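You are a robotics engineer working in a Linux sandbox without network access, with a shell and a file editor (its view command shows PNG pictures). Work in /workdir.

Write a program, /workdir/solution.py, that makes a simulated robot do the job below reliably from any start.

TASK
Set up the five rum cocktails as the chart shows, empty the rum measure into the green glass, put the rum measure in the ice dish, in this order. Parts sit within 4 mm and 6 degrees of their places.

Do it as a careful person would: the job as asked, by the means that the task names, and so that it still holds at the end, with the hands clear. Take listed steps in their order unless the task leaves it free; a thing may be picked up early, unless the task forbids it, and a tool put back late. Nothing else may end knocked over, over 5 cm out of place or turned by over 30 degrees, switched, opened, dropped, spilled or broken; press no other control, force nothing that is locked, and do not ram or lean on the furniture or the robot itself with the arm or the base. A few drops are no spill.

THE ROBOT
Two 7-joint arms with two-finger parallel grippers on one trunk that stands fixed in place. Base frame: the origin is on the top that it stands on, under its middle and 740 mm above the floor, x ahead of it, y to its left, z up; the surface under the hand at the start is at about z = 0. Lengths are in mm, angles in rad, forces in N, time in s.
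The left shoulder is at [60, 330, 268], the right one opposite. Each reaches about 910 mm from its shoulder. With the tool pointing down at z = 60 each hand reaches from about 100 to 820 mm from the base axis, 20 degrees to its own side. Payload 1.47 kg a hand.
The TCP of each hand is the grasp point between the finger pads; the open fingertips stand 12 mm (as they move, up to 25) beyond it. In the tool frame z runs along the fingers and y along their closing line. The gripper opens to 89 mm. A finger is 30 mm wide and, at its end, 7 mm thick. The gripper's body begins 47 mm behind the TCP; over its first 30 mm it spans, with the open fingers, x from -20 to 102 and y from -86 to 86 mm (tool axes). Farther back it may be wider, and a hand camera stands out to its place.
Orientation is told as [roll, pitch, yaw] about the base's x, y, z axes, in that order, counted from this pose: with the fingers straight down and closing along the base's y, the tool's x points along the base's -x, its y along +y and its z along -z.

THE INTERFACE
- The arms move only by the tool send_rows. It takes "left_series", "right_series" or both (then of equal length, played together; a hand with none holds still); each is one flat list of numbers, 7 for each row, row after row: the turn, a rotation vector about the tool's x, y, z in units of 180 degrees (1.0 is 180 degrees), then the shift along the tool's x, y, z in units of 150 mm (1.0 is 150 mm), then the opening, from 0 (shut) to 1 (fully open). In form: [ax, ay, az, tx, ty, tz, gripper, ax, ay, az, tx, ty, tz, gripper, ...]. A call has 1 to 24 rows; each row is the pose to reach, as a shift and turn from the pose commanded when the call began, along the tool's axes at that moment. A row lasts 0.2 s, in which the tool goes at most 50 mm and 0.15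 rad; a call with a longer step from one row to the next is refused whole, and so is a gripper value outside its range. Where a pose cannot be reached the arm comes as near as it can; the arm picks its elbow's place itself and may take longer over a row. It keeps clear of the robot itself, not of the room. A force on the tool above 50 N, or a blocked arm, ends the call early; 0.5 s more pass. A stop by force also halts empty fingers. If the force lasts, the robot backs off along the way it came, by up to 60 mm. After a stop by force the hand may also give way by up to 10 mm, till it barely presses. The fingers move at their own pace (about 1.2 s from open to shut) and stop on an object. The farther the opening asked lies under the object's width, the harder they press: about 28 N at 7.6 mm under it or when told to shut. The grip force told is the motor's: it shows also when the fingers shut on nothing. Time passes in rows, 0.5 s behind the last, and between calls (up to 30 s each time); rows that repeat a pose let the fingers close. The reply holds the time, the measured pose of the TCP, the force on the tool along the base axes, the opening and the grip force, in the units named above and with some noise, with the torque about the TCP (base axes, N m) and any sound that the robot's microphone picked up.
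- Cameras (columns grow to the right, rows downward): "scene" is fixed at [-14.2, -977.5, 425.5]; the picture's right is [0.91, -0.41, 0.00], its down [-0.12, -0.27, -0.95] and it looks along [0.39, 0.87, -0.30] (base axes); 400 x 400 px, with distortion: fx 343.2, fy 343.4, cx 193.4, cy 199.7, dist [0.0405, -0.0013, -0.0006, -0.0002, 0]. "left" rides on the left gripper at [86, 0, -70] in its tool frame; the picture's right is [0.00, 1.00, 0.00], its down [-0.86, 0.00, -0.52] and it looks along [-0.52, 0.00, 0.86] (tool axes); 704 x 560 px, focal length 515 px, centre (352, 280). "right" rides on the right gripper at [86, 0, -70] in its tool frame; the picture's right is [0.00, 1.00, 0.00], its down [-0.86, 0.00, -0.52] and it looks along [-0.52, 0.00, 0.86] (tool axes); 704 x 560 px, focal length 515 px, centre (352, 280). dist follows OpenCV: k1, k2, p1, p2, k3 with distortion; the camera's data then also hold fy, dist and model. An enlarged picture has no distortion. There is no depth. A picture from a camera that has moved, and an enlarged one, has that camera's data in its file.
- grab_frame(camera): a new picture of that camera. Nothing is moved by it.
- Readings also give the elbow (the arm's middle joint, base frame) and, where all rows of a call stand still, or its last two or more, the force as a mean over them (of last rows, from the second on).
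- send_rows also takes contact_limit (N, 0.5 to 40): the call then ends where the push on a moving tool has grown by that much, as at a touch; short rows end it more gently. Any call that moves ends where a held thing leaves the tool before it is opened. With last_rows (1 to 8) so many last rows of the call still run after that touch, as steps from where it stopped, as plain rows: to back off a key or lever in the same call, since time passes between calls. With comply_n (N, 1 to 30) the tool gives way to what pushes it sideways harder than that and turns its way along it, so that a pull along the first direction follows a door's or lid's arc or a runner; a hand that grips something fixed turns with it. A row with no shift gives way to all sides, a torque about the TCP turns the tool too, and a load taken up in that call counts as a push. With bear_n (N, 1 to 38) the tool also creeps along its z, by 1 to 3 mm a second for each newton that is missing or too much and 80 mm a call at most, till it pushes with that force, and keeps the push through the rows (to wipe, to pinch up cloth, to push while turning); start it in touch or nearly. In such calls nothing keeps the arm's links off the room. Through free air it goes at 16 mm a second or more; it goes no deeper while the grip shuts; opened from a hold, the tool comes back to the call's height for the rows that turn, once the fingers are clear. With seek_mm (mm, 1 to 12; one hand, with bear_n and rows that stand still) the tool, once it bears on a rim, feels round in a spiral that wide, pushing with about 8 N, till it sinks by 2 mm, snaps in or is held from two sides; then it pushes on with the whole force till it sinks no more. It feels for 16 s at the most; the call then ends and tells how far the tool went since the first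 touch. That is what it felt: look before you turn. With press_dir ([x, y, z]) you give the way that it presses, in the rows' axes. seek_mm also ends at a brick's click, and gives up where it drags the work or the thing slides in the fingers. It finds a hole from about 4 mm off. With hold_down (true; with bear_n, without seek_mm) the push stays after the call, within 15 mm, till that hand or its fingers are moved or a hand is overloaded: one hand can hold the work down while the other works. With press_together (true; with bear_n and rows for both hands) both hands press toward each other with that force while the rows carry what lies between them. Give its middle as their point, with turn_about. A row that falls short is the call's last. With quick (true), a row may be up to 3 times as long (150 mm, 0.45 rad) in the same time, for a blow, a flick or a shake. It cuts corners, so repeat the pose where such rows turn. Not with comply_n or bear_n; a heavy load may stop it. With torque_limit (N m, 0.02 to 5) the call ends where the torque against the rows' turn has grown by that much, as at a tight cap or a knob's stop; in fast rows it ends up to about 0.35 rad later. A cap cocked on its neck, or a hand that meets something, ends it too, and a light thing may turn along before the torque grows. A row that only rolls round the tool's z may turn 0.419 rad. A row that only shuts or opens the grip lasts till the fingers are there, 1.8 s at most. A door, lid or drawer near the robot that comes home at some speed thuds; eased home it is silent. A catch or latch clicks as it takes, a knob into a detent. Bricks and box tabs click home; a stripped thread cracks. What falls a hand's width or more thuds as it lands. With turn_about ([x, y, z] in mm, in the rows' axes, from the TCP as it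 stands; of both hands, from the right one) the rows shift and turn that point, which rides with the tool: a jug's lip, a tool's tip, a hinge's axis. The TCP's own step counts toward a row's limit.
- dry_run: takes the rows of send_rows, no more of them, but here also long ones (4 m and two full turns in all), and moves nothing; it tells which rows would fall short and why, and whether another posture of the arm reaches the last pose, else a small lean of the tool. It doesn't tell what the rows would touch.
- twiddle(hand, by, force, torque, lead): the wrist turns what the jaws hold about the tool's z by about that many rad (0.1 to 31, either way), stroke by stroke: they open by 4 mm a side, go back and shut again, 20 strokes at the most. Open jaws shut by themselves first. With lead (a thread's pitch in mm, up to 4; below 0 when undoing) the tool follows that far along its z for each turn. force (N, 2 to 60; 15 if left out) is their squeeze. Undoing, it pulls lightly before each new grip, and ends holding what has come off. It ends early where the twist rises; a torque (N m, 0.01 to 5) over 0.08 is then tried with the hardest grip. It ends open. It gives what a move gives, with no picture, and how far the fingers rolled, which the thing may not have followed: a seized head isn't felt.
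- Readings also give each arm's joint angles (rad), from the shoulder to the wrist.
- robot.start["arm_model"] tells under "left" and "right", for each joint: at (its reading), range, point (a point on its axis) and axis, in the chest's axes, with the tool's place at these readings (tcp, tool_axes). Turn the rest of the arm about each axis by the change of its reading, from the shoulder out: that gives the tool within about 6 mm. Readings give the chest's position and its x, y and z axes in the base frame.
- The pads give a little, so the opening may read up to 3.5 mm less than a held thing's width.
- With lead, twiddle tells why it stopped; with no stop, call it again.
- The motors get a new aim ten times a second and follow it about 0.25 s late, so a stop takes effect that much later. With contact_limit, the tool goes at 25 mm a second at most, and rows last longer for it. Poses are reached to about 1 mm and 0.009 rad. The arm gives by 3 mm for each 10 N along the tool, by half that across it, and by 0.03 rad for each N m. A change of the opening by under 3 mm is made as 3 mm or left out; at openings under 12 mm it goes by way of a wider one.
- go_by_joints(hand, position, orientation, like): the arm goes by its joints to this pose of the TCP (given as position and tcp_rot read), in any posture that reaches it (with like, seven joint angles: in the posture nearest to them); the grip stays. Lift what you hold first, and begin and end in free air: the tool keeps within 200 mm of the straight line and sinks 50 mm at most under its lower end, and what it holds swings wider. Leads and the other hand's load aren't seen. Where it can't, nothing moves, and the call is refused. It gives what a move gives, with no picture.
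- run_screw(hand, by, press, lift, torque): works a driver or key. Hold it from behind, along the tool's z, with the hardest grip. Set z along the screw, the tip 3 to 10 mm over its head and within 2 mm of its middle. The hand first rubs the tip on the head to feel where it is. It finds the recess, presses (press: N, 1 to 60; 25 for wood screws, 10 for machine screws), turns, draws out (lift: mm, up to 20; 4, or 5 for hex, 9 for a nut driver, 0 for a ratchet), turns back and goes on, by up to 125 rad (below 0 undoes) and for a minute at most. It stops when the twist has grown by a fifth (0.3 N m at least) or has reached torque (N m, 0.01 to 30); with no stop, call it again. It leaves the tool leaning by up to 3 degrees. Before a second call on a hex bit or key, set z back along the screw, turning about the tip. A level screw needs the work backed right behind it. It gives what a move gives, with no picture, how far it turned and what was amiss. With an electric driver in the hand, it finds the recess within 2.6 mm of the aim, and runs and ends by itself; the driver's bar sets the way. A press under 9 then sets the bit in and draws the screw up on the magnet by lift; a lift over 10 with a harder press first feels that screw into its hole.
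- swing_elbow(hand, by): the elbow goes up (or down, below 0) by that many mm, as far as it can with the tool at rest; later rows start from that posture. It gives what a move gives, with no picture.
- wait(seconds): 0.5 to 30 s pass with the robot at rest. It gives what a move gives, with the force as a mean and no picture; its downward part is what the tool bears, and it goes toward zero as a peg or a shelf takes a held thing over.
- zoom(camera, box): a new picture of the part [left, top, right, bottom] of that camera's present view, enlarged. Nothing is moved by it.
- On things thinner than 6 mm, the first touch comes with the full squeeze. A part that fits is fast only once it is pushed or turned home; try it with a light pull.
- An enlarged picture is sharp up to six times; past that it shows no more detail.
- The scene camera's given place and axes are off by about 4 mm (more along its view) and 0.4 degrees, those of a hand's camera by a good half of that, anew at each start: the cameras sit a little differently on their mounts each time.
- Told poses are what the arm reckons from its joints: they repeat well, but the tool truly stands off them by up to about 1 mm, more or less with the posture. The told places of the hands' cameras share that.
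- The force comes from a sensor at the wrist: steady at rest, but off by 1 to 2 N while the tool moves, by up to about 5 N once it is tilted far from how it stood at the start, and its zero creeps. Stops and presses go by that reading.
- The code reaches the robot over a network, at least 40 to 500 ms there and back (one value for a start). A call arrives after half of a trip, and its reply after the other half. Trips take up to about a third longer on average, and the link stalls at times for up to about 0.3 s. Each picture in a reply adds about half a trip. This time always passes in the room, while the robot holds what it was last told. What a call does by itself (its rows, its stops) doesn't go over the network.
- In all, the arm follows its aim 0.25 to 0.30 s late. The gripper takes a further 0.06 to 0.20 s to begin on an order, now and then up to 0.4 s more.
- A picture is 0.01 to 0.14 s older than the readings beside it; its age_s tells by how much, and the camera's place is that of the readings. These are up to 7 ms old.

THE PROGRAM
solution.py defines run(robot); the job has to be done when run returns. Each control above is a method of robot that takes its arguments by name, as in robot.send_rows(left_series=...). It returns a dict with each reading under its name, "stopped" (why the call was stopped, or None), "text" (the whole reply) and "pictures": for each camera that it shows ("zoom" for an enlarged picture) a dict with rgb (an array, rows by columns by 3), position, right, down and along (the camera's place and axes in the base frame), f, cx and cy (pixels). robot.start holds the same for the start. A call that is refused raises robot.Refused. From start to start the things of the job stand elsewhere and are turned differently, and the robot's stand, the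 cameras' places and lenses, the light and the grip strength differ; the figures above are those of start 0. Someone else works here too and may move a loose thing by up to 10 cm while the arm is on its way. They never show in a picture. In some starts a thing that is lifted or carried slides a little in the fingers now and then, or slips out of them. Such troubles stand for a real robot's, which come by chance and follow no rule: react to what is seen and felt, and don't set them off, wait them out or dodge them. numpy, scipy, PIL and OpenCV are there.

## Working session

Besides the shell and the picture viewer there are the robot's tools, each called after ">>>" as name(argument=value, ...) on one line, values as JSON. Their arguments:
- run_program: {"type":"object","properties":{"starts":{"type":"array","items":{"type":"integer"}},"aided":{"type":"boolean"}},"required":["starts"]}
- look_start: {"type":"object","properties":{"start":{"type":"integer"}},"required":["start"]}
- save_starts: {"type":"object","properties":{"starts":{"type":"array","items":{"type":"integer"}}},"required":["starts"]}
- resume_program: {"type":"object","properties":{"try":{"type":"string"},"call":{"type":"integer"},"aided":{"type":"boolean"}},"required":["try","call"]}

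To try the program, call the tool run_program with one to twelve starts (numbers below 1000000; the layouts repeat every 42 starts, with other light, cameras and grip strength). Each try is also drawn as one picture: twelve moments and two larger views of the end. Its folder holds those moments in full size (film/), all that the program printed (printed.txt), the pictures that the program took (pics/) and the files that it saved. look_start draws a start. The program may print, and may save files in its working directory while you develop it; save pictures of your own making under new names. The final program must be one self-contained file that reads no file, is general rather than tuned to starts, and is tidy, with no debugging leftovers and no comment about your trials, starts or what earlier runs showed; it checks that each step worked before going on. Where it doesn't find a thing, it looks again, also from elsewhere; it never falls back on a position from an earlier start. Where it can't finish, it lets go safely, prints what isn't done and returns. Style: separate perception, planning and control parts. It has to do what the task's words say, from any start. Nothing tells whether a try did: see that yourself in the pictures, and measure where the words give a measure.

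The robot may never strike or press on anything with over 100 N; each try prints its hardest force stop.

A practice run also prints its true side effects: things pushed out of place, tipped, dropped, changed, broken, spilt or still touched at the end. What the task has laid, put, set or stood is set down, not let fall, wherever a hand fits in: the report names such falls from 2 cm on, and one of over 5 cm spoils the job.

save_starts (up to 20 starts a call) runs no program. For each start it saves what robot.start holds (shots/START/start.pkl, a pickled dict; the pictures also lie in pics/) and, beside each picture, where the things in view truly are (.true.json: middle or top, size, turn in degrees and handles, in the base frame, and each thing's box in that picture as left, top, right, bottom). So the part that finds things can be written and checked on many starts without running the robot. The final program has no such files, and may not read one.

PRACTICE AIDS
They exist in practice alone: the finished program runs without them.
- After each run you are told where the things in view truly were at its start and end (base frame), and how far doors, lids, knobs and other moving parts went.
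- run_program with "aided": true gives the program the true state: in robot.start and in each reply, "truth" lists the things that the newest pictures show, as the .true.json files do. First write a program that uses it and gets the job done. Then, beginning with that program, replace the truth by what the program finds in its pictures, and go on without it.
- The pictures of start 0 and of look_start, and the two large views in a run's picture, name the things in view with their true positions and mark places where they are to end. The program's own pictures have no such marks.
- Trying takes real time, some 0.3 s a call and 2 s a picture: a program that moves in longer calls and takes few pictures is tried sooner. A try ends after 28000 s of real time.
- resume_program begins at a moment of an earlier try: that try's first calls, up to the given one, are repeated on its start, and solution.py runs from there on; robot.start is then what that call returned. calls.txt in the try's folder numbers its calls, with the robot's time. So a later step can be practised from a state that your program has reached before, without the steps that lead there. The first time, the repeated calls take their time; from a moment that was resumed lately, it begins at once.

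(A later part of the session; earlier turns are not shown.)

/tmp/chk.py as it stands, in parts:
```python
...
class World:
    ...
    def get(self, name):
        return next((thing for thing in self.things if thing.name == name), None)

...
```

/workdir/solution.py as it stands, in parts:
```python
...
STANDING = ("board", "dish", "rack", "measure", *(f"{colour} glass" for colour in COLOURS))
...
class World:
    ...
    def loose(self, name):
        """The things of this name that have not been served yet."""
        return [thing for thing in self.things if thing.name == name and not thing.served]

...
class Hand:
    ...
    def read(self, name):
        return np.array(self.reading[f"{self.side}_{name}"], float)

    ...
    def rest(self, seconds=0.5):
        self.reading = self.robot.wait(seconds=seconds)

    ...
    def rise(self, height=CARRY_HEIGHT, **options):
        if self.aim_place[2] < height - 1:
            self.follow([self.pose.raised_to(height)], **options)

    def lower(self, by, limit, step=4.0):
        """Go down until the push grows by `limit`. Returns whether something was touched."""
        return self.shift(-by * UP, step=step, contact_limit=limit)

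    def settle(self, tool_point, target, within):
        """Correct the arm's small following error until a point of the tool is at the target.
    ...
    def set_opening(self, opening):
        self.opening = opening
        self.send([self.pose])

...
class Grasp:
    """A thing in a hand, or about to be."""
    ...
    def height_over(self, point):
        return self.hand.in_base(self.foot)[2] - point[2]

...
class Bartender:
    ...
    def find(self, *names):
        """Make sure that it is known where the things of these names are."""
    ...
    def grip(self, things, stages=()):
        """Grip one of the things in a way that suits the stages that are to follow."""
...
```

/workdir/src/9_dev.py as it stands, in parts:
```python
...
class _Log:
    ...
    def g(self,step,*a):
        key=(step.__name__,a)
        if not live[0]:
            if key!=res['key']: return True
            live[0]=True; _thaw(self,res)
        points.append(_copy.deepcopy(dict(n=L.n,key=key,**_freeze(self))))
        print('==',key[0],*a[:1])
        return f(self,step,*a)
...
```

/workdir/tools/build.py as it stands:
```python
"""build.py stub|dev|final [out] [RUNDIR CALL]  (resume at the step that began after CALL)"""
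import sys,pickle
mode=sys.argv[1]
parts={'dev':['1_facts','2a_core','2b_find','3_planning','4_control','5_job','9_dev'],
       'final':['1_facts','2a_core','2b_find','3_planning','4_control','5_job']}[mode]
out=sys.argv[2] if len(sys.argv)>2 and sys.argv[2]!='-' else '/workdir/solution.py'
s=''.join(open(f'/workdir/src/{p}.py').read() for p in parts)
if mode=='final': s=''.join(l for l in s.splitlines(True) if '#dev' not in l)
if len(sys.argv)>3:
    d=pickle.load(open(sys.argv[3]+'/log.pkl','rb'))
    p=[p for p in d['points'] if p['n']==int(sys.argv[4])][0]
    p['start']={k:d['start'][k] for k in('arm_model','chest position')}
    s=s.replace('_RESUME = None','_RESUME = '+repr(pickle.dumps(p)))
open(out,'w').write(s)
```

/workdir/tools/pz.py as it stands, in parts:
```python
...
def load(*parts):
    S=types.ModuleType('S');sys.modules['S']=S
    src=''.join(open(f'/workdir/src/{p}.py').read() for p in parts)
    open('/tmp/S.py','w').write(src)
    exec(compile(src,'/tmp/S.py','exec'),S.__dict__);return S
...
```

>>> run_program(starts=[422,3,10,17], aided=true)

```text
start 422: the program ran to its end; ended at 262 s after 171 calls; force stops 0; side effects: none; picture: runs/075_start422/film.png
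truly, at the start (base frame, mm): tasting board middle [294.0, -44.0, 11.0], turned -91.0 degrees; green glass middle [438.0, -200.0, 41.0], turned -20.0 degrees; ice block middle [170.0, 395.0, 20.0], turned -84.0 degrees; lime wheel middle [252.0, -398.0, 27.0], turned -97.0 degrees; blue glass middle [449.0, 260.0, 41.0], turned -63.0 degrees; ice block middle [185.0, 337.0, 20.0], turned -77.0 degrees; lime wheel middle [184.0, -390.0, 27.0], turned -97.0 degrees; orange glass middle [454.0, -65.0, 41.0], turned -7.0 degrees; ice block middle [228.0, 410.0, 20.0], turned -70.0 degrees; orange wheel middle [319.0, -407.0, 33.0], turned -97.0 degrees; yellow glass middle [398.0, -359.0, 41.0], turned -86.0 degrees; pineapple wedge middle [218.0, -394.0, 27.0], turned -97.0 degrees; red glass middle [442.0, 125.0, 41.0], turned 178.0 degrees; lemon wheel middle [285.0, -402.0, 30.0], turned -97.0 degrees; rum measure middle [387.0, 363.0, 28.0], turned -97.0 degrees; dish top [206.0, 373.0, 4.0], turned -75.0 degrees
truly, at the end (base frame, mm): tasting board middle [294.0, -44.0, 11.0], turned -91.0 degrees; green glass middle [438.0, -200.0, 41.0], turned -20.0 degrees; ice block middle [170.0, 395.0, 20.0], turned -84.0 degrees; lime wheel middle [252.0, -398.0, 27.0], turned -97.0 degrees; blue glass middle [449.0, 260.0, 41.0], turned -63.0 degrees; ice block middle [185.0, 337.0, 20.0], turned -77.0 degrees; lime wheel middle [184.0, -390.0, 27.0], turned -97.0 degrees; ice block middle [228.0, 410.0, 20.0], turned -70.0 degrees; orange wheel middle [319.0, -407.0, 33.0], turned -97.0 degrees; yellow glass middle [304.0, -137.0, 54.0], turned -11.0 degrees; pineapple wedge middle [317.0, -160.0, 93.0], turned 119.0 degrees; red glass middle [442.0, 125.0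, 41.0], turned 178.0 degrees; lemon wheel middle [285.0, -402.0, 30.0], turned -97.0 degrees; rum measure middle [387.0, 363.0, 28.0], turned -97.0 degrees; dish top [206.0, 373.0, 4.0], turned -75.0 degrees; garnish rack middle [252.0, -398.0, 9.0], turned -97.0 degrees
[171] All done.

start 3: the program ran to its end; ended at 211 s after 136 calls; force stops 0; side effects: none; picture: runs/075_start3/film.png
truly, at the start (base frame, mm): tasting board middle [216.0, 35.0, 11.0], turned -75.0 degrees; green glass middle [401.0, -151.0, 41.0], turned -71.0 degrees; ice block middle [325.0, 400.0, 20.0], turned 26.0 degrees; lime wheel middle [289.0, -316.0, 27.0], turned -85.0 degrees; blue glass middle [462.0, 299.0, 41.0], turned -180.0 degrees; ice block middle [374.0, 434.0, 20.0], turned 33.0 degrees; lime wheel middle [221.0, -321.0, 27.0], turned -85.0 degrees; orange glass middle [468.0, 10.0, 41.0], turned 158.0 degrees; ice block middle [291.0, 449.0, 20.0], turned 40.0 degrees; orange wheel middle [357.0, -310.0, 33.0], turned -85.0 degrees; yellow glass middle [484.0, -246.0, 41.0], turned -119.0 degrees; pineapple wedge middle [255.0, -319.0, 27.0], turned -85.0 degrees; red glass middle [417.0, 168.0, 41.0], turned -77.0 degrees; lemon wheel middle [323.0, -313.0, 30.0], turned -85.0 degrees; rum measure middle [501.0, 411.0, 28.0], turned 79.0 degrees; dish top [332.0, 441.0, 4.0], turned 35.0 degrees
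truly, at the end (base frame, mm): tasting board middle [216.0, 35.0, 11.0], turned -75.0 degrees; green glass middle [401.0, -151.0, 41.0], turned -71.0 degrees; ice block middle [325.0, 400.0, 20.0], turned 26.0 degrees; lime wheel middle [289.0, -316.0, 27.0], turned -85.0 degrees; blue glass middle [462.0, 299.0, 41.0], turned -180.0 degrees; ice block middle [374.0, 434.0, 20.0], turned 33.0 degrees; lime wheel middle [221.0, -321.0, 27.0], turned -85.0 degrees; orange glass middle [468.0, 10.0, 41.0], turned 158.0 degrees; ice block middle [291.0, 449.0, 20.0], turned 40.0 degrees; orange wheel middle [357.0, -310.0, 33.0], turned -85.0 degrees; yellow glass middle [251.0, -52.0, 54.0], turned 136.0 degrees; pineapple wedge middle [271.0, -71.0, 93.0], turned 134.0 degrees; red glass middle [417.0, 168.0, 41.0], turned -77.0 degrees; lemon wheel middle [323.0, -313.0, 30.0], turned -85.0 degrees; rum measure middle [501.0, 411.0, 28.0], turned 79.0 degrees; dish top [332.0, 441.0, 4.0], turned 35.0 degrees
[136] All done.

start 10: the program ran to its end; ended at 284 s after 199 calls; force stops 0; side effects: none; picture: runs/075_start10/film.png
truly, at the start (base frame, mm): tasting board middle [208.0, 14.0, 11.0], turned 80.0 degrees; green glass middle [478.0, -79.0, 41.0], turned 68.0 degrees; ice block middle [290.0, 471.0, 20.0], turned -24.0 degrees; lime wheel middle [432.0, -346.0, 27.0], turned -93.0 degrees; blue glass middle [408.0, 219.0, 41.0], turned 80.0 degrees; ice block middle [348.0, 456.0, 20.0], turned -17.0 degrees; lime wheel middle [364.0, -343.0, 27.0], turned -93.0 degrees; orange glass middle [374.0, 88.0, 41.0], turned 68.0 degrees; ice block middle [305.0, 529.0, 20.0], turned -10.0 degrees; orange wheel middle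 [500.0, -349.0, 33.0], turned -93.0 degrees; yellow glass middle [365.0, -170.0, 41.0], turned -73.0 degrees; pineapple wedge middle [398.0, -344.0, 27.0], turned -93.0 degrees; red glass middle [388.0, -28.0, 41.0], turned 2.0 degrees; lemon wheel middle [466.0, -347.0, 30.0], turned -93.0 degrees; rum measure middle [305.0, 350.0, 28.0], turned 20.0 degrees; dish top [327.0, 493.0, 4.0], turned -15.0 degrees
truly, at the end (base frame, mm): tasting board middle [208.0, 14.0, 11.0], turned 80.0 degrees; green glass middle [478.0, -79.0, 41.0], turned 68.0 degrees; ice block middle [290.0, 471.0, 20.0], turned -24.0 degrees; blue glass middle [408.0, 219.0, 41.0], turned 80.0 degrees; ice block middle [348.0, 456.0, 20.0], turned -17.0 degrees; orange glass middle [374.0, 88.0, 41.0], turned 68.0 degrees; ice block middle [305.0, 529.0, 20.0], turned -10.0 degrees; yellow glass middle [211.0, 106.0, 54.0], turned -28.0 degrees; pineapple wedge middle [203.0, 132.0, 93.0], turned 110.0 degrees; red glass middle [388.0, -28.0, 41.0], turned 2.0 degrees; rum measure middle [305.0, 350.0, 28.0], turned 20.0 degrees; dish top [327.0, 493.0, 4.0], turned -15.0 degrees; ice dish middle [327.0, 493.0, 7.0], turned -15.0 degrees; recipe chart middle [636.0, 229.0, 133.0], turned -88.0 degrees
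[199] All done.

start 17: the program ran to its end; ended at 171 s after 110 calls; force stops 0; side effects: none; picture: runs/075_start17/film.png
truly, at the start (base frame, mm): tasting board middle [256.0, 111.0, 11.0], turned -91.0 degrees; green glass middle [441.0, 166.0, 41.0], turned 4.0 degrees; ice block middle [241.0, 539.0, 20.0], turned 40.0 degrees; lime wheel middle [202.0, -202.0, 27.0], turned -79.0 degrees; blue glass middle [386.0, 72.0, 41.0], turned 119.0 degrees; ice block middle [280.0, 585.0, 20.0], turned 47.0 degrees; lime wheel middle [135.0, -215.0, 27.0], turned -79.0 degrees; orange glass middle [388.0, -133.0, 41.0], turned -73.0 degrees; ice block middle [195.0, 578.0, 20.0], turned 54.0 degrees; orange wheel middle [269.0, -189.0, 33.0], turned -79.0 degrees; yellow glass middle [376.0, -322.0, 41.0], turned -176.0 degrees; pineapple wedge middle [168.0, -209.0, 27.0], turned -79.0 degrees; red glass middle [81.0, 197.0, 41.0], turned 115.0 degrees; lemon wheel middle [235.0, -196.0, 30.0], turned -79.0 degrees; rum measure middle [368.0, 315.0, 28.0], turned -123.0 degrees; dish top [238.0, 582.0, 4.0], turned 49.0 degrees
truly, at the end (base frame, mm): tasting board middle [256.0, 111.0, 11.0], turned -91.0 degrees; ice block middle [241.0, 539.0, 20.0], turned 40.0 degrees; lime wheel middle [202.0, -202.0, 27.0], turned -79.0 degrees; blue glass middle [386.0, 72.0, 41.0], turned 119.0 degrees; ice block middle [280.0, 585.0, 20.0], turned 47.0 degrees; lime wheel middle [135.0, -215.0, 27.0], turned -79.0 degrees; orange glass middle [388.0, -133.0, 41.0], turned -73.0 degrees; ice block middle [195.0, 578.0, 20.0], turned 54.0 degrees; orange wheel middle [269.0, -189.0, 33.0], turned -79.0 degrees; yellow glass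 middle [267.0, 17.0, 54.0], turned -116.0 degrees; pineapple wedge middle [280.0, -7.0, 93.0], turned -61.0 degrees; red glass middle [81.0, 197.0, 41.0], turned 115.0 degrees; lemon wheel middle [235.0, -196.0, 30.0], turned -79.0 degrees; rum measure middle [368.0, 315.0, 28.0], turned -123.0 degrees; dish top [238.0, 582.0, 4.0], turned 49.0 degrees; garnish rack middle [202.0, -202.0, 9.0], turned -79.0 degrees
[110] All done.
```

```bash
cd /workdir && for r in runs/075_*; do echo $r; awk '/== garnish yellow/{p=1} /== stand/{p=0} p' $r/log.txt | grep -E "plan|BIAS| T |insert|no touch|Trouble|missed" | sed -E 's/^\[[0-9]+\] +//' | awk '/^missed/{z=$NF; next} {print $0, z; z=""}' | cut -c1-110; done
```

```text
runs/075_start10
plan right 0.65 0.68 
BIAS -3.0 
T start [([202.0, 130.0, 125.0], 1)] 1.8 6.7 
T -3.0 [([204.0, 129.0, 117.0], 1)] 1.9 7.2 24.18]
T -3.5 [([203.0, 128.0, 117.0], 1)] 1.9 6.7 24.28]
T -1.8 [([203.0, 130.0, 117.0], 1)] 2.2 7.2 24.08]
T -2.1 [([203.0, 129.0, 117.0], 1)] 1.8 7.2 24.08]
T -3.7 [([204.0, 128.0, 117.0], 1)] 2.3 6.7 24.08]
T -4.0 [([204.0, 128.0, 117.0], 1)] 2.1 6.7 24.18]
T -2.7 [([203.0, 129.0, 117.0], 1)] 2.2 6.7 24.08]
T -4.7 [([204.0, 127.0, 117.0], 1)] 1.7 6.7 24.08]
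T -1.5 [([203.0, 130.0, 117.0], 0)] 1.7 6.7 23.68]
T -0.6 [([203.0, 131.0, 117.0], 0)] 2.2 6.7 23.58]
T -2.5 [([203.0, 129.0, 117.0], 0)] 1.9 6.7 23.68]
T -4.3 [([204.0, 128.0, 117.0], 0)] 2.3 6.7 23.68]
T -5.0 [([204.0, 127.0, 117.0], 0)] 2.0 6.7 23.48]
T -1.1 [([203.0, 131.0, 117.0], 0)] 1.9 7.2 23.58]
T -3.2 [([203.0, 129.0, 117.0], 0)] 2.1 6.7 23.78]
T -5.5 [([204.0, 126.0, 117.0], 1)] 2.4 6.7 23.58]
T -2.5 [([203.0, 129.0, 117.0], 1)] 2.2 6.7 23.38]
T -4.1 [([203.0, 127.0, 117.0], 1)] 1.5 6.7 23.38]
T -1.7 [([203.0, 130.0, 117.0], 0)] 1.5 6.7 23.08]
insert [-0.76  2.06  0.  ] [-0.74  2.55 -1.32] [ 0.3 -0.7 -0.1] 
runs/075_start17
plan right -0.65 0.81 
BIAS 3.0 
T start [([279.0, -7.0, 126.0], 0)] 1.9 7.2 
T 2.6 [([282.0, -8.0, 117.0], 0)] 2.3 6.8 23.95]
T 3.5 [([281.0, -9.0, 117.0], 0)] 2.4 6.8 23.75]
T 2.2 [([281.0, -8.0, 117.0], 0)] 1.8 6.8 23.62]
T 4.1 [([282.0, -9.0, 117.0], 0)] 2.5 6.8 23.44]
T 3.2 [([281.0, -8.0, 117.0], 0)] 1.7 6.8 23.44]
insert [-0.74  1.31  0.  ] [-0.86  1.45 -1.15] [ 0.   1.  -1.5] 
runs/075_start3
plan right -0.65 0.63 
BIAS 3.0 
T start [([270.0, -71.0, 126.0], 1)] 2.8 6.8 
T 2.6 [([272.0, -73.0, 117.0], 0)] 3.2 6.8 23.93]
T 3.4 [([272.0, -74.0, 117.0], 0)] 2.6 6.8 23.63]
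T 2.0 [([271.0, -73.0, 117.0], 0)] 2.8 6.8 23.93]
T 4.2 [([273.0, -74.0, 117.0], 0)] 3.5 6.8 23.73]
T 2.9 [([272.0, -73.0, 117.0], 0)] 2.6 6.8 23.93]
T 1.5 [([271.0, -72.0, 117.0], 0)] 3.0 6.8 23.63]
T 3.7 [([273.0, -74.0, 117.0], 0)] 3.5 6.8 23.73]
T 4.6 [([274.0, -74.0, 117.0], 0)] 3.1 6.8 23.43]
T 2.1 [([272.0, -72.0, 117.0], 0)] 2.8 6.8 23.33]
T 1.6 [([271.0, -72.0, 117.0], 0)] 2.3 6.8 23.33]
insert [-1.54  1.57  0.  ] [-1.48  1.84 -1.37] [-0.1  0.1 -0.7] 
runs/075_start422
plan right -0.65 0.69 
BIAS -3.0 
T start [([317.0, -161.0, 126.0], 0)] 2.8 6.7 
T -3.1 [([315.0, -158.0, 117.0], 1)] 2.8 6.7 24.06]
T -2.8 [([315.0, -158.0, 117.0], 1)] 2.2 7.2 23.86]
T -3.9 [([315.0, -157.0, 117.0], 1)] 2.0 6.7 23.76]
T -1.8 [([316.0, -158.0, 117.0], 1)] 2.3 6.7 23.86]
T -2.4 [([316.0, -158.0, 117.0], 1)] 1.9 6.7 23.56]
T -4.6 [([315.0, -156.0, 117.0], 1)] 2.4 6.7 23.66]
T -3.7 [([315.0, -157.0, 117.0], 1)] 2.4 6.7 23.56]
T -1.5 [([316.0, -159.0, 117.0], 1)] 2.8 7.2 23.36]
T -0.9 [([316.0, -159.0, 117.0], 1)] 2.3 6.7 23.36]
T -2.1 [([316.0, -158.0, 117.0], 1)] 1.7 6.7 23.16]
T -3.3 [([315.0, -157.0, 117.0], 2)] 2.3 6.7 22.96]
T -5.5 [([314.0, -155.0, 117.0], 2)] 2.2 6.7 22.66]
T -4.9 [([315.0, -156.0, 117.0], 2)] 2.2 6.7 22.56]
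T -4.1 [([315.0, -157.0, 117.0], 2)] 2.6 6.7 22.46]
T -2.8 [([315.0, -158.0, 117.0], 2)] 2.5 6.7 22.56]
T -1.5 [([316.0, -159.0, 117.0], 2)] 2.2 6.7 22.36]
insert [ 1.15 -2.1   0.  ] [ 1.35 -2.16 -1.84] [ 0.1 -0.3 -0.1] 
```

```bash
cd /workdir && cat > /tmp/ff.py <<'E'
import glob,pickle,collections,numpy as np
F=[];cnt=collections.Counter();F2=[]
for f in sorted(glob.glob('/workdir/runs/0[3-7]*_start*/log.pkl')):
    if int(f.split('/')[-2][:3])<38: continue
    try: L=pickle.load(open(f,'rb'))['log']
    except Exception: continue
    L=[e for e in L if e['call']=='send_rows']
    for i,e in enumerate(L[:-8]):
        st=[s[0] for s in e['stack']]
        side='left' if 'left_series' in e['kw'] else 'right'
        op=e['kw'][side+'_series'][-1]*88.9
        if 'close' in st and 'set_opening' in st and op<7:
            F.append((round(op,2),e[side+'_finger_force'],np.mean([x[side+'_finger_force'] for x in L[i+1:i+6]]),f.split('/')[-2]))
        cl=e['kw'].get('contact_limit')
        if 'insert' in st and cl and abs(cl-1.05)<.01 or cl and abs(cl-2.1)<.01:
            n=L[i+1]['kw'].get('contact_limit')
            cnt[round(cl,2),bool(e['stopped']),n]+=1
print(cnt)
for op in sorted({x[0] for x in F}):
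    a=np.array([x[1:3] for x in F if x[0]==op]); print(op,len(a),np.percentile(a[:,0],[0,2,10,25,50,90,100]).round(1),np.percentile(a[:,1],[0,2,10,25,50,90,100]).round(1),np.std(a[:,0]-a[:,1]).round(2))
print([x for x in F if x[0]<6.25][:20])
d=collections.defaultdict(list)
for x in F: d[x[3]].append(round(x[2],1))
print(list(d.values())[:25])
E
python3 /tmp/ff.py
```

```text
Counter({(2.1, False, 3.0): 529, (1.05, False, 1.5): 418, (1.05, True, None): 99, (1.05, True, 1.5): 6, (2.1, True, None): 2})
6.0 6 [ 2.   2.   2.2  2.4  6.8 20.  21.3] [ 2.2  2.3  2.5  2.7 10.8 22.  22.6] 4.29
6.15 64 [0.7 0.8 1.1 1.6 2.  2.6 3.1] [ 0.9  1.1  1.4  1.8  2.1  2.6 17.1] 3.21
6.3 427 [0.  0.  0.4 1.9 2.5 3.4 4.3] [0.4 1.1 1.6 2.1 2.7 3.4 8.7] 0.83
[(6.15, 2.4, np.float64(2.38), '038_start12'), (6.15, 2.0, np.float64(1.8800000000000001), '038_start29'), (6.15, 1.7, np.float64(1.8800000000000001), '038_start38'), (6.15, 2.7, np.float64(2.2800000000000002), '041_start18'), (6.15, 3.1, np.float64(2.3), '041_start18'), (6.15, 1.2, np.float64(1.26), '041_start31'), (6.15, 2.2, np.float64(2.38), '041_start42'), (6.15, 2.8, np.float64(2.4199999999999995), '041_start43'), (6.15, 2.8, np.float64(2.58), '041_start44'), (6.15, 1.9, np.float64(2.46), '041_start44'), (6.15, 1.1, np.float64(1.3), '041_start45'), (6.15, 2.1, np.float64(2.36), '041_start46'), (6.15, 2.3, np.float64(2.08), '042_start15'), (6.15, 0.8, np.float64(2.12), '042_start15'), (6.0, 2.3, np.float64(2.7600000000000002), '042_start15'), (6.15, 1.7, np.float64(1.92), '043_start48'), (6.15, 1.8, np.float64(2.18), '043_start50'), (6.15, 1.4, np.float64(1.7600000000000002), '043_start52'), (6.15, 3.0, np.float64(2.5599999999999996), '043_start56'), (6.15, 3.1, np.float64(2.4200000000000004), '045_start100')]
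[[np.float64(2.0), np.float64(2.4), np.float64(2.8), np.float64(3.2), np.float64(3.2), np.float64(2.5)], [np.float64(3.0), np.float64(3.3), np.float64(3.5), np.float64(3.4), np.float64(3.4)], [np.float64(1.2), np.float64(2.6), np.float64(2.9), np.float64(3.0), np.float64(3.0)], [np.float64(1.5), np.float64(1.9), np.float64(2.7), np.float64(2.6), np.float64(2.7), np.float64(2.8)], [np.float64(2.7), np.float64(3.2), np.float64(1.6), np.float64(3.3), np.float64(2.7)], [np.float64(3.1), np.float64(3.6), np.float64(3.5), np.float64(3.1), np.float64(3.5)], [np.float64(2.6), np.float64(1.3), np.float64(2.6), np.float64(3.0), np.float64(3.0)], [np.float64(1.4), np.float64(1.9), np.float64(2.3), np.float64(2.0), np.float64(2.2), np.float64(2.4)], [np.float64(2.6), np.float64(2.4), np.float64(2.2), np.float64(2.0), np.float64(2.3)], [np.float64(3.1), np.float64(3.5), np.float64(3.8), np.float64(4.1), np.float64(3.4)], [np.float64(3.1), np.float64(3.3), np.float64(3.4), np.float64(3.5), np.float64(3.3)], [np.float64(2.0), np.float64(2.3), np.float64(2.6), np.float64(2.0), np.float64(2.3), np.float64(2.9), np.float64(2.8)], [np.float64(3.5), np.float64(1.0), np.float64(1.3), np.float64(2.9), np.float64(3.0), np.float64(3.0)], [np.float64(3.1), np.float64(2.9), np.float64(3.1), np.float64(3.5), np.float64(3.3)], [np.float64(1.8), np.float64(2.4), np.float64(2.7), np.float64(2.8), np.float64(2.9), np.float64(2.8)], [np.float64(2.8), np.float64(2.9), np.float64(2.1), np.float64(2.4), np.float64(3.0), np.float64(2.9)], [np.float64(2.2), np.float64(2.6), np.float64(1.9), np.float64(2.5), np.float64(2.9), np.float64(2.7), np.float64(3.1)], [np.float64(3.4), np.float64(0.9), np.float64(1.3), np.float64(0.4), np.float64(2.9), np.float64(2.3)], [np.float64(1.8), np.float64(2.4), np.float64(3.2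), np.float64(3.0), np.float64(2.9), np.float64(3.2)], [np.float64(2.8), np.float64(2.5), np.float64(2.9), np.float64(3.2), np.float64(3.3)], [np.float64(1.7), np.float64(2.1), np.float64(2.8), np.float64(1.2), np.float64(2.1), np.float64(2.8), np.float64(2.9), np.float64(2.8)], [np.float64(1.6), np.float64(1.9), np.float64(2.7), np.float64(2.2), np.float64(2.9), np.float64(2.9)], [np.float64(1.3), np.float64(1.9), np.float64(1.9), np.float64(2.2), np.float64(2.1)], [np.float64(1.6), np.float64(2.2), np.float64(2.6), np.float64(2.9), np.float64(2.9), np.float64(2.6)], [np.float64(2.8), np.float64(2.8), np.float64(3.1), np.float64(3.6), np.float64(3.5)]]
```

```bash
cd /workdir && cat > /tmp/ff2.py <<'E'
import glob,pickle,collections,numpy as np
for f in sorted(glob.glob('/workdir/runs/0[2-7]*_start*/log.pkl')):
    if int(f.split('/')[-2][:3])<30: continue
    try: L=pickle.load(open(f,'rb'))['log']
    except Exception: continue
    L=[e for e in L if e['call']=='send_rows']
    for i,e in enumerate(L[:-8]):
        st=[s[0] for s in e['stack']]
        side='left' if 'left_series' in e['kw'] else 'right'
        op=e['kw'][side+'_series'][-1]*88.9
        if 'close' in st and 'set_opening' in st and op<7 and (op<6.1 or e[side+'_finger_force']>5):
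            print(f.split('/')[-2],e['n'],round(op,2),[(x[side+'_finger_force'],x[side+'_width']) for x in L[i-4:i+4]])
E
python3 /tmp/ff2.py
```

```text
042_start15 423 6.0 [(0.0, 7.1), (0.1, 17.9), (0.8, 7.1), (0.1, 17.9), (2.3, 6.9), (2.9, 7.1), (2.7, 7.1), (2.6, 7.1)]
050_start316 372 6.0 [(0.0, 7.1), (0.2, 18.4), (0.9, 7.1), (0.0, 18.0), (18.7, 4.8), (18.6, 4.4), (18.5, 4.4), (19.0, 4.4)]
051_start316 351 6.0 [(0.0, 7.1), (0.1, 18.4), (0.9, 7.1), (0.1, 18.0), (10.9, 6.0), (22.7, 3.6), (22.7, 3.6), (22.4, 3.6)]
052_start47 324 6.0 [(0.1, 7.2), (0.0, 18.5), (0.7, 7.2), (0.1, 17.9), (21.3, 5.2), (21.5, 4.8), (21.1, 4.8), (21.5, 4.8)]
054_start325 426 6.0 [(0.0, 7.2), (0.0, 18.4), (1.0, 7.2), (0.0, 18.1), (2.0, 6.8), (2.4, 6.8), (2.1, 6.8), (1.7, 6.8)]
067_start414 322 6.0 [(0.1, 7.2), (0.1, 18.4), (1.0, 7.2), (0.0, 18.0), (2.6, 7.2), (2.9, 7.2), (2.1, 7.2), (3.0, 6.8)]
```

```bash
cd /workdir && ls runs/052_start47; cat runs/052_start47/printed.txt; grep -n -B8 -A12 "^\[32[0-9]\]" runs/052_start47/log.txt | sed -n 1,40p | cut -c1-120; cat tools/judge.py | head -40
```

```text
calls.txt
film
film.png
log.pkl
log.txt
pics
printed.txt
solution.py
[510] All done.
108-[301] == garnish green
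109-[302] DRY (row 11: the arm is stretched; short by 6.0 mm and 0.017 rad; no clear
110-[303] DRY (row 20: the arm is stretched; short by 7.0 mm and 0.122 rad; no clear
111-[304] DRY (row 20: the arm is stretched; short by 7.0 mm and 0.122 rad; no clear
112-[310] plan right 0.0 2.07
113-[314]   loc rack [ 0.78 -0.62 -0.44] -0.1 s0.66 m0.39 v1.00
114-[314]   loc lime [-0.02  0.35  0.08] 0.0 s0.77 m0.38 v1.00
115-[316]   loc lime [0.04 0.28 0.24] 0.0 s0.70 m0.36 v1.00
116:[329]   loc green glass [0.22 0.25 0.32] 0.0 s0.82 m0.49 v0.73
117-[331]   loc green glass [-0.    0.09  0.47] 0.0 s0.74 m0.32 v0.62
118-[335]   insert [0. 0. 0.] [ 0.15 -0.21  0.3 ] [-0.4  0.   1. ]
119-[338]   loc lime [-0.25 -0.13  0.26] 0.0 s0.46 m0.60 v1.00
120-[338] == garnish blue
121-[341] plan right -0.25 1.9
122-[345]   loc rack [-0.11 -0.01 -0.01] 0.1 s0.50 m0.50 v0.53
123-[345]   loc lime [ 0.17  0.58 -0.1 ] 0.0 s0.57 m0.33 v1.00
124-[347]   loc lime [-0.35  0.32  0.35] 0.0 s0.66 m0.26 v1.00
125-[356]   loc blue glass [-0.65  0.04  0.51] 0.0 s0.71 m0.46 v0.89
126-[358]   loc blue glass [ 0.56 -0.17  0.67] 0.0 s0.70 m0.55 v0.63
127-[367]   insert [0. 0. 0.] [ 0.48 -0.17 -0.49] [-0.4  0.5  0.5]
128-[370]   loc lime [-0.18  0.54  0.21] 0.0 s0.81 m0.43 v1.00
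"""judge.py RUNS...: last known truth of each thing from the log (aided runs), against the chart"""
import sys,pickle,numpy as np
w=lambda a,p:(a+p/2)%p-p/2
for run in sys.argv[1:]:
    d=pickle.load(open(run+'/log.pkl','rb'));T={};parts={}
    for e in d['log']:
        for x in e.get('truth') or []:
            if 'centre' not in x: continue
            if x['name'].endswith('glass') or x['name'] in('tasting board','ice dish','rum measure'): T[x['name']]=x
            elif 38<x['centre'][2]<100 and x['name']!='garnish rack':
                G=[g for n,g in T.items() if n.endswith('glass') and np.hypot(*(np.array(g['centre'])-x['centre'])[:2])<33]
                if G: parts[G[0]['name'].split()[0],'ice' if 'ice' in x['name'] else 'fruit']=x
    if 'tasting board' not in T: continue
    b=T['tasting board'];o=[]
    for c,y in(('green',0),('blue',25),('orange',50)):
        x=parts.get((c,'ice'))
        o.append(f"{w(x['yaw']-b['yaw']-y,90):3.0f}/{np.hypot(*(np.array(x['centre'])-T[c+' glass']['centre'])[:2]):.1f}/{x['centre'][2]:.0f}" if x else '-')
    for c in('green','blue','orange','yellow','red'):
        x=parts.get((c,'fruit'))
        if x:
            a=np.radians(b['yaw']+30);e=np.array(x['centre'])[:2]-T[c+' glass']['centre'][:2]-27.5*np.array([np.cos(a),np.sin(a)])
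        o.append(f"{w(x['yaw']-b['yaw']-30,180):2.0f}/{np.hypot(*e):.1f}" if x else '-')
    print(run.split('/')[-1].ljust(12),*o)
```

```bash
cd /workdir && cat >> src/9_dev.py <<'E'
_SQ = None
if _SQ:
    def _close(g):
        h=g.hand; h.lower(g.height_over(g.thing.foot),4); h.settle(g.foot,g.thing.foot,(1.0,.6,.7)); o=[]
        for s in _SQ:
            h.set_opening(s); a=h.read('finger_force'); h.rest(.5); b=h.read('finger_force'); h.rest(.5); c=h.read('finger_force')
            o.append(f'{s}:{a:.1f},{b:.1f},{c:.1f}'); h.set_opening(18)
            if c>10: break
        print('SQ',h.side,g.thing.kind,g.tilt,*o); h.rise(); g.thing.served=True
        return True
    def _serve(self):
        self.find(*STANDING)
        for k in('lime','pineapple','orange'):
            self.find(k); self.grip(self.world.loose(k)); self.grasp=None
    Grasp.close=_close; Bartender.serve=_serve
E
python3 tools/build.py dev && sed -i "s/^_SQ = None/_SQ = [6.3,6.3,6.15,6.15,6.15,6.08,6.08,6.08,6.03,6.03,6.0,6.0,5.9]/" solution.py
```

```text
(no output)
```

>>> run_program(starts=[316,47,325,414,422], aided=true)

```text
start 316: the program ran to its end; ended at 284 s after 212 calls; force stops 0; side effects: none; picture: runs/076_start316/film.png
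truly, at the start (base frame, mm): tasting board middle [272.0, 28.0, 11.0], turned -93.0 degrees; green glass middle [424.0, -236.0, 41.0], turned -91.0 degrees; ice block middle [225.0, 514.0, 20.0], turned 165.0 degrees; lime wheel middle [259.0, -277.0, 27.0], turned -87.0 degrees; blue glass middle [489.0, 341.0, 41.0], turned 74.0 degrees; ice block middle [165.0, 520.0, 20.0], turned 172.0 degrees; lime wheel middle [191.0, -281.0, 27.0], turned -87.0 degrees; orange glass middle [508.0, 14.0, 41.0], turned 3.0 degrees; ice block middle [219.0, 455.0, 20.0], turned 179.0 degrees; orange wheel middle [327.0, -274.0, 33.0], turned -87.0 degrees; yellow glass middle [452.0, -69.0, 41.0], turned -92.0 degrees; pineapple wedge middle [225.0, -279.0, 27.0], turned -87.0 degrees; red glass middle [437.0, 106.0, 41.0], turned -49.0 degrees; lemon wheel middle [293.0, -276.0, 30.0], turned -87.0 degrees; rum measure middle [388.0, 465.0, 28.0], turned -101.0 degrees; dish top [192.0, 487.0, 4.0], turned 174.0 degrees
truly, at the end (base frame, mm): tasting board middle [272.0, 28.0, 11.0], turned -93.0 degrees; green glass middle [424.0, -236.0, 41.0], turned -91.0 degrees; ice block middle [225.0, 514.0, 20.0], turned 165.0 degrees; lime wheel middle [259.0, -278.0, 27.0], turned -88.0 degrees; blue glass middle [489.0, 341.0, 41.0], turned 74.0 degrees; ice block middle [165.0, 520.0, 20.0], turned 172.0 degrees; lime wheel middle [191.0, -281.0, 27.0], turned -87.0 degrees; orange glass middle [508.0, 14.0, 41.0], turned 3.0 degrees; ice block middle [219.0, 455.0, 20.0], turned 179.0 degrees; orange wheel middle [327.0, -274.0, 33.0], turned -87.0 degrees; yellow glass middle [452.0, -69.0, 41.0], turned -92.0 degrees; pineapple wedge middle [225.0, -279.0, 27.0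], turned -88.0 degrees; red glass middle [437.0, 106.0, 41.0], turned -49.0 degrees; lemon wheel middle [293.0, -276.0, 30.0], turned -87.0 degrees; rum measure middle [388.0, 465.0, 28.0], turned -101.0 degrees; dish top [192.0, 487.0, 4.0], turned 174.0 degrees
[211] SQ left orange 0.0 6.3:1.9,2.3,2.0 6.3:2.1,2.2,2.3 6.15:2.3,2.2,1.6 6.15:2.4,2.0,2.5 6.15:2.7,2.4,2.2 6.08:1.9,2.7,2.7 6.08:2.4,2.2,2.2 6.08:2.1,2.5,2.3 6.03:2.8,2.4,1.9 6.03:2.6,2.0,2.4 6.0:3.5

start 47: the program ran to its end; ended at 282 s after 196 calls; force stops 0; side effects: none; picture: runs/076_start47/film.png
truly, at the start (base frame, mm): tasting board middle [248.0, -316.0, 11.0], turned -72.0 degrees; green glass middle [438.0, -452.0, 41.0], turned -24.0 degrees; lime wheel middle [329.0, -636.0, 27.0], turned -98.0 degrees; blue glass middle [390.0, -1.0, 41.0], turned -130.0 degrees; ice block middle [137.0, 120.0, 20.0], turned -150.0 degrees; lime wheel middle [261.0, -627.0, 27.0], turned -98.0 degrees; orange glass middle [441.0, -331.0, 41.0], turned 4.0 degrees; orange wheel middle [396.0, -646.0, 33.0], turned -98.0 degrees; yellow glass middle [426.0, -736.0, 41.0], turned -91.0 degrees; pineapple wedge middle [295.0, -632.0, 27.0], turned -98.0 degrees; red glass middle [450.0, -169.0, 41.0], turned 83.0 degrees; lemon wheel middle [362.0, -641.0, 30.0], turned -98.0 degrees; rum measure middle [395.0, 172.0, 28.0], turned -70.0 degrees; recipe chart middle [643.0, 4.0, 133.0], turned -96.0 degrees; ice dish middle [178.0, 110.0, 7.0], turned -148.0 degrees
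truly, at the end (base frame, mm): tasting board middle [248.0, -316.0, 11.0], turned -72.0 degrees; green glass middle [438.0, -452.0, 41.0], turned -24.0 degrees; lime wheel middle [329.0, -637.0, 27.0], turned -98.0 degrees; blue glass middle [390.0, -1.0, 41.0], turned -130.0 degrees; ice block middle [137.0, 120.0, 20.0], turned -150.0 degrees; lime wheel middle [261.0, -627.0, 27.0], turned -98.0 degrees; orange glass middle [441.0, -331.0, 41.0], turned 4.0 degrees; orange wheel middle [396.0, -646.0, 33.0], turned -98.0 degrees; yellow glass middle [426.0, -736.0, 41.0], turned -91.0 degrees; pineapple wedge middle [295.0, -631.0, 27.0], turned -98.0 degrees; red glass middle [450.0, -169.0, 41.0], turned 83.0 degrees; lemon wheel middle [362.0, -641.0, 30.0], turned -98.0 degrees; rum measure middle [395.0, 172.0, 28.0], turned -70.0 degrees; garnish rack middle [329.0, -636.0, 9.0], turned -98.0 degrees; leaflet middle [634.0, -543.0, 133.0], turned -88.0 degrees
[195] SQ right orange 0.0 6.3:2.5,2.8,2.5 6.3:2.7,3.1,2.3 6.15:3.3,3.2,3.3 6.15:2.7,2.6,2.7 6.15:3.1,2.8,2.7 6.08:2.9,2.5,3.0 6.08:2.3,3.1,2.4 6.08:3.2,2.8,3.2 6.03:2.7,2.8,2.2 6.03:2.8,2.7,2.7 6.0:21

start 325: the program ran to its end; ended at 279 s after 220 calls; force stops 0; side effects: none; picture: runs/076_start325/film.png
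truly, at the start (base frame, mm): tasting board middle [184.0, -36.0, 11.0], turned 90.0 degrees; green glass middle [400.0, -236.0, 41.0], turned 38.0 degrees; ice block middle [223.0, 334.0, 20.0], turned 29.0 degrees; lime wheel middle [316.0, -443.0, 27.0], turned -124.0 degrees; blue glass middle [426.0, 72.0, 41.0], turned -130.0 degrees; ice block middle [270.0, 371.0, 20.0], turned 36.0 degrees; lime wheel middle [259.0, -405.0, 27.0], turned -124.0 degrees; orange glass middle [475.0, -66.0, 41.0], turned -98.0 degrees; orange wheel middle [372.0, -481.0, 33.0], turned -124.0 degrees; yellow glass middle [478.0, -354.0, 41.0], turned 70.0 degrees; pineapple wedge middle [287.0, -424.0, 27.0], turned -124.0 degrees; red glass middle [307.0, -32.0, 41.0], turned 19.0 degrees; lemon wheel middle [344.0, -462.0, 30.0], turned -124.0 degrees; rum measure middle [300.0, 64.0, 28.0], turned 165.0 degrees; recipe chart middle [645.0, 141.0, 133.0], turned -89.0 degrees
truly, at the end (base frame, mm): tasting board middle [184.0, -36.0, 11.0], turned 90.0 degrees; green glass middle [400.0, -236.0, 41.0], turned 38.0 degrees; ice block middle [223.0, 334.0, 20.0], turned 29.0 degrees; lime wheel middle [316.0, -443.0, 27.0], turned -124.0 degrees; blue glass middle [426.0, 72.0, 41.0], turned -130.0 degrees; ice block middle [270.0, 371.0, 20.0], turned 36.0 degrees; lime wheel middle [259.0, -405.0, 27.0], turned -124.0 degrees; orange glass middle [475.0, -66.0, 41.0], turned -98.0 degrees; ice block middle [186.0, 381.0, 20.0], turned 43.0 degrees; orange wheel middle [372.0, -481.0, 33.0], turned -124.0 degrees; yellow glass middle [478.0, -354.0, 41.0], turned 70.0 degrees; pineapple wedge middle [288.0, -424.0, 27.0], turned -125.0 degrees; red glass middle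 [307.0, -32.0, 41.0], turned 19.0 degrees; lemon wheel middle [344.0, -462.0, 30.0], turned -124.0 degrees; rum measure middle [300.0, 64.0, 28.0], turned 165.0 degrees; dish top [228.0, 376.0, 4.0], turned 38.0 degrees
[219] SQ right orange 0.0 6.3:2.5,2.9,2.2 6.3:2.7,2.1,3.1 6.15:2.2,2.9,2.8 6.15:2.3,2.4,2.2 6.15:2.3,2.7,2.4 6.08:2.5,2.3,2.7 6.08:2.4,2.1,2.1 6.08:2.1,2.3,2.6 6.03:2.7,2.5,2.6 6.03:2.5,2.6,2.5 6.0:2.

start 414: the program ran to its end; ended at 292 s after 228 calls; force stops 0; side effects: none; picture: runs/076_start414/film.png
truly, at the start (base frame, mm): tasting board middle [204.0, -41.0, 11.0], turned -78.0 degrees; green glass middle [377.0, -115.0, 41.0], turned -88.0 degrees; ice block middle [252.0, 431.0, 20.0], turned 174.0 degrees; lime wheel middle [253.0, -418.0, 27.0], turned -115.0 degrees; blue glass middle [429.0, 238.0, 41.0], turned -75.0 degrees; ice block middle [192.0, 428.0, 20.0], turned -179.0 degrees; lime wheel middle [192.0, -390.0, 27.0], turned -115.0 degrees; orange glass middle [407.0, -36.0, 41.0], turned -94.0 degrees; ice block middle [255.0, 371.0, 20.0], turned -172.0 degrees; orange wheel middle [315.0, -447.0, 33.0], turned -115.0 degrees; yellow glass middle [387.0, -210.0, 41.0], turned -104.0 degrees; pineapple wedge middle [222.0, -404.0, 27.0], turned -115.0 degrees; red glass middle [364.0, 98.0, 41.0], turned 168.0 degrees; lemon wheel middle [284.0, -433.0, 30.0], turned -115.0 degrees; rum measure middle [239.0, 268.0, 28.0], turned 161.0 degrees; dish top [224.0, 399.0, 4.0], turned -177.0 degrees
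truly, at the end (base frame, mm): tasting board middle [204.0, -41.0, 11.0], turned -78.0 degrees; green glass middle [377.0, -115.0, 41.0], turned -88.0 degrees; ice block middle [252.0, 431.0, 20.0], turned 174.0 degrees; lime wheel middle [253.0, -418.0, 27.0], turned -115.0 degrees; blue glass middle [429.0, 238.0, 41.0], turned -75.0 degrees; ice block middle [192.0, 428.0, 20.0], turned -179.0 degrees; lime wheel middle [192.0, -390.0, 27.0], turned -115.0 degrees; orange glass middle [407.0, -36.0, 41.0], turned -94.0 degrees; ice block middle [255.0, 371.0, 20.0], turned -172.0 degrees; orange wheel middle [315.0, -448.0, 33.0], turned -115.0 degrees; yellow glass middle [387.0, -210.0, 41.0], turned -104.0 degrees; pineapple wedge middle [222.0, -404.0, 27.0], turned -115.0 degrees; red glass middle [364.0, 98.0, 41.0], turned 168.0 degrees; lemon wheel middle [284.0, -433.0, 30.0], turned -115.0 degrees; rum measure middle [239.0, 268.0, 28.0], turned 161.0 degrees; dish top [224.0, 399.0, 4.0], turned -177.0 degrees
[227] SQ right orange 0.0 6.3:1.7,1.3,1.5 6.3:2.5,2.6,2.3 6.15:2.4,2.4,3.2 6.15:2.6,2.5,3.1 6.15:2.6,3.2,3.5 6.08:2.7,2.5,2.8 6.08:2.4,3.1,2.6 6.08:3.0,3.0,2.3 6.03:2.5,2.7,2.8 6.03:2.8,3.0,3.0 6.0:2.

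start 422: the program ran to its end; ended at 311 s after 229 calls; force stops 0; side effects: none; picture: runs/076_start422/film.png
truly, at the start (base frame, mm): tasting board middle [294.0, -44.0, 11.0], turned -91.0 degrees; green glass middle [438.0, -200.0, 41.0], turned -20.0 degrees; ice block middle [170.0, 395.0, 20.0], turned -84.0 degrees; lime wheel middle [252.0, -398.0, 27.0], turned -97.0 degrees; blue glass middle [449.0, 260.0, 41.0], turned -63.0 degrees; ice block middle [185.0, 337.0, 20.0], turned -77.0 degrees; lime wheel middle [184.0, -390.0, 27.0], turned -97.0 degrees; orange glass middle [454.0, -65.0, 41.0], turned -7.0 degrees; ice block middle [228.0, 410.0, 20.0], turned -70.0 degrees; orange wheel middle [319.0, -407.0, 33.0], turned -97.0 degrees; yellow glass middle [398.0, -359.0, 41.0], turned -86.0 degrees; pineapple wedge middle [218.0, -394.0, 27.0], turned -97.0 degrees; red glass middle [442.0, 125.0, 41.0], turned 178.0 degrees; lemon wheel middle [285.0, -402.0, 30.0], turned -97.0 degrees; rum measure middle [387.0, 363.0, 28.0], turned -97.0 degrees; dish top [206.0, 373.0, 4.0], turned -75.0 degrees
truly, at the end (base frame, mm): tasting board middle [294.0, -44.0, 11.0], turned -91.0 degrees; green glass middle [438.0, -200.0, 41.0], turned -20.0 degrees; ice block middle [170.0, 395.0, 20.0], turned -84.0 degrees; lime wheel middle [252.0, -398.0, 27.0], turned -97.0 degrees; blue glass middle [449.0, 260.0, 41.0], turned -63.0 degrees; ice block middle [185.0, 337.0, 20.0], turned -77.0 degrees; lime wheel middle [184.0, -390.0, 27.0], turned -97.0 degrees; orange glass middle [454.0, -65.0, 41.0], turned -7.0 degrees; ice block middle [228.0, 410.0, 20.0], turned -70.0 degrees; orange wheel middle [319.0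, -407.0, 33.0], turned -97.0 degrees; yellow glass middle [398.0, -359.0, 41.0], turned -86.0 degrees; pineapple wedge middle [217.0, -394.0, 27.0], turned -97.0 degrees; red glass middle [442.0, 125.0, 41.0], turned 178.0 degrees; lemon wheel middle [285.0, -402.0, 30.0], turned -97.0 degrees; rum measure middle [387.0, 363.0, 28.0], turned -97.0 degrees; dish top [206.0, 373.0, 4.0], turned -75.0 degrees
[228] SQ right orange 0.0 6.3:3.9,3.6,3.2 6.3:0.0,0.0,0.0 6.15:1.4,1.9,1.8 6.15:2.4,2.6,2.6 6.15:3.1,2.9,2.4 6.08:3.0,2.9,2.6 6.08:2.5,2.7,2.9 6.08:3.0,2.3,3.3 6.03:2.9,3.1,3.1 6.03:2.8,2.7,2.5 6.0:2.
```

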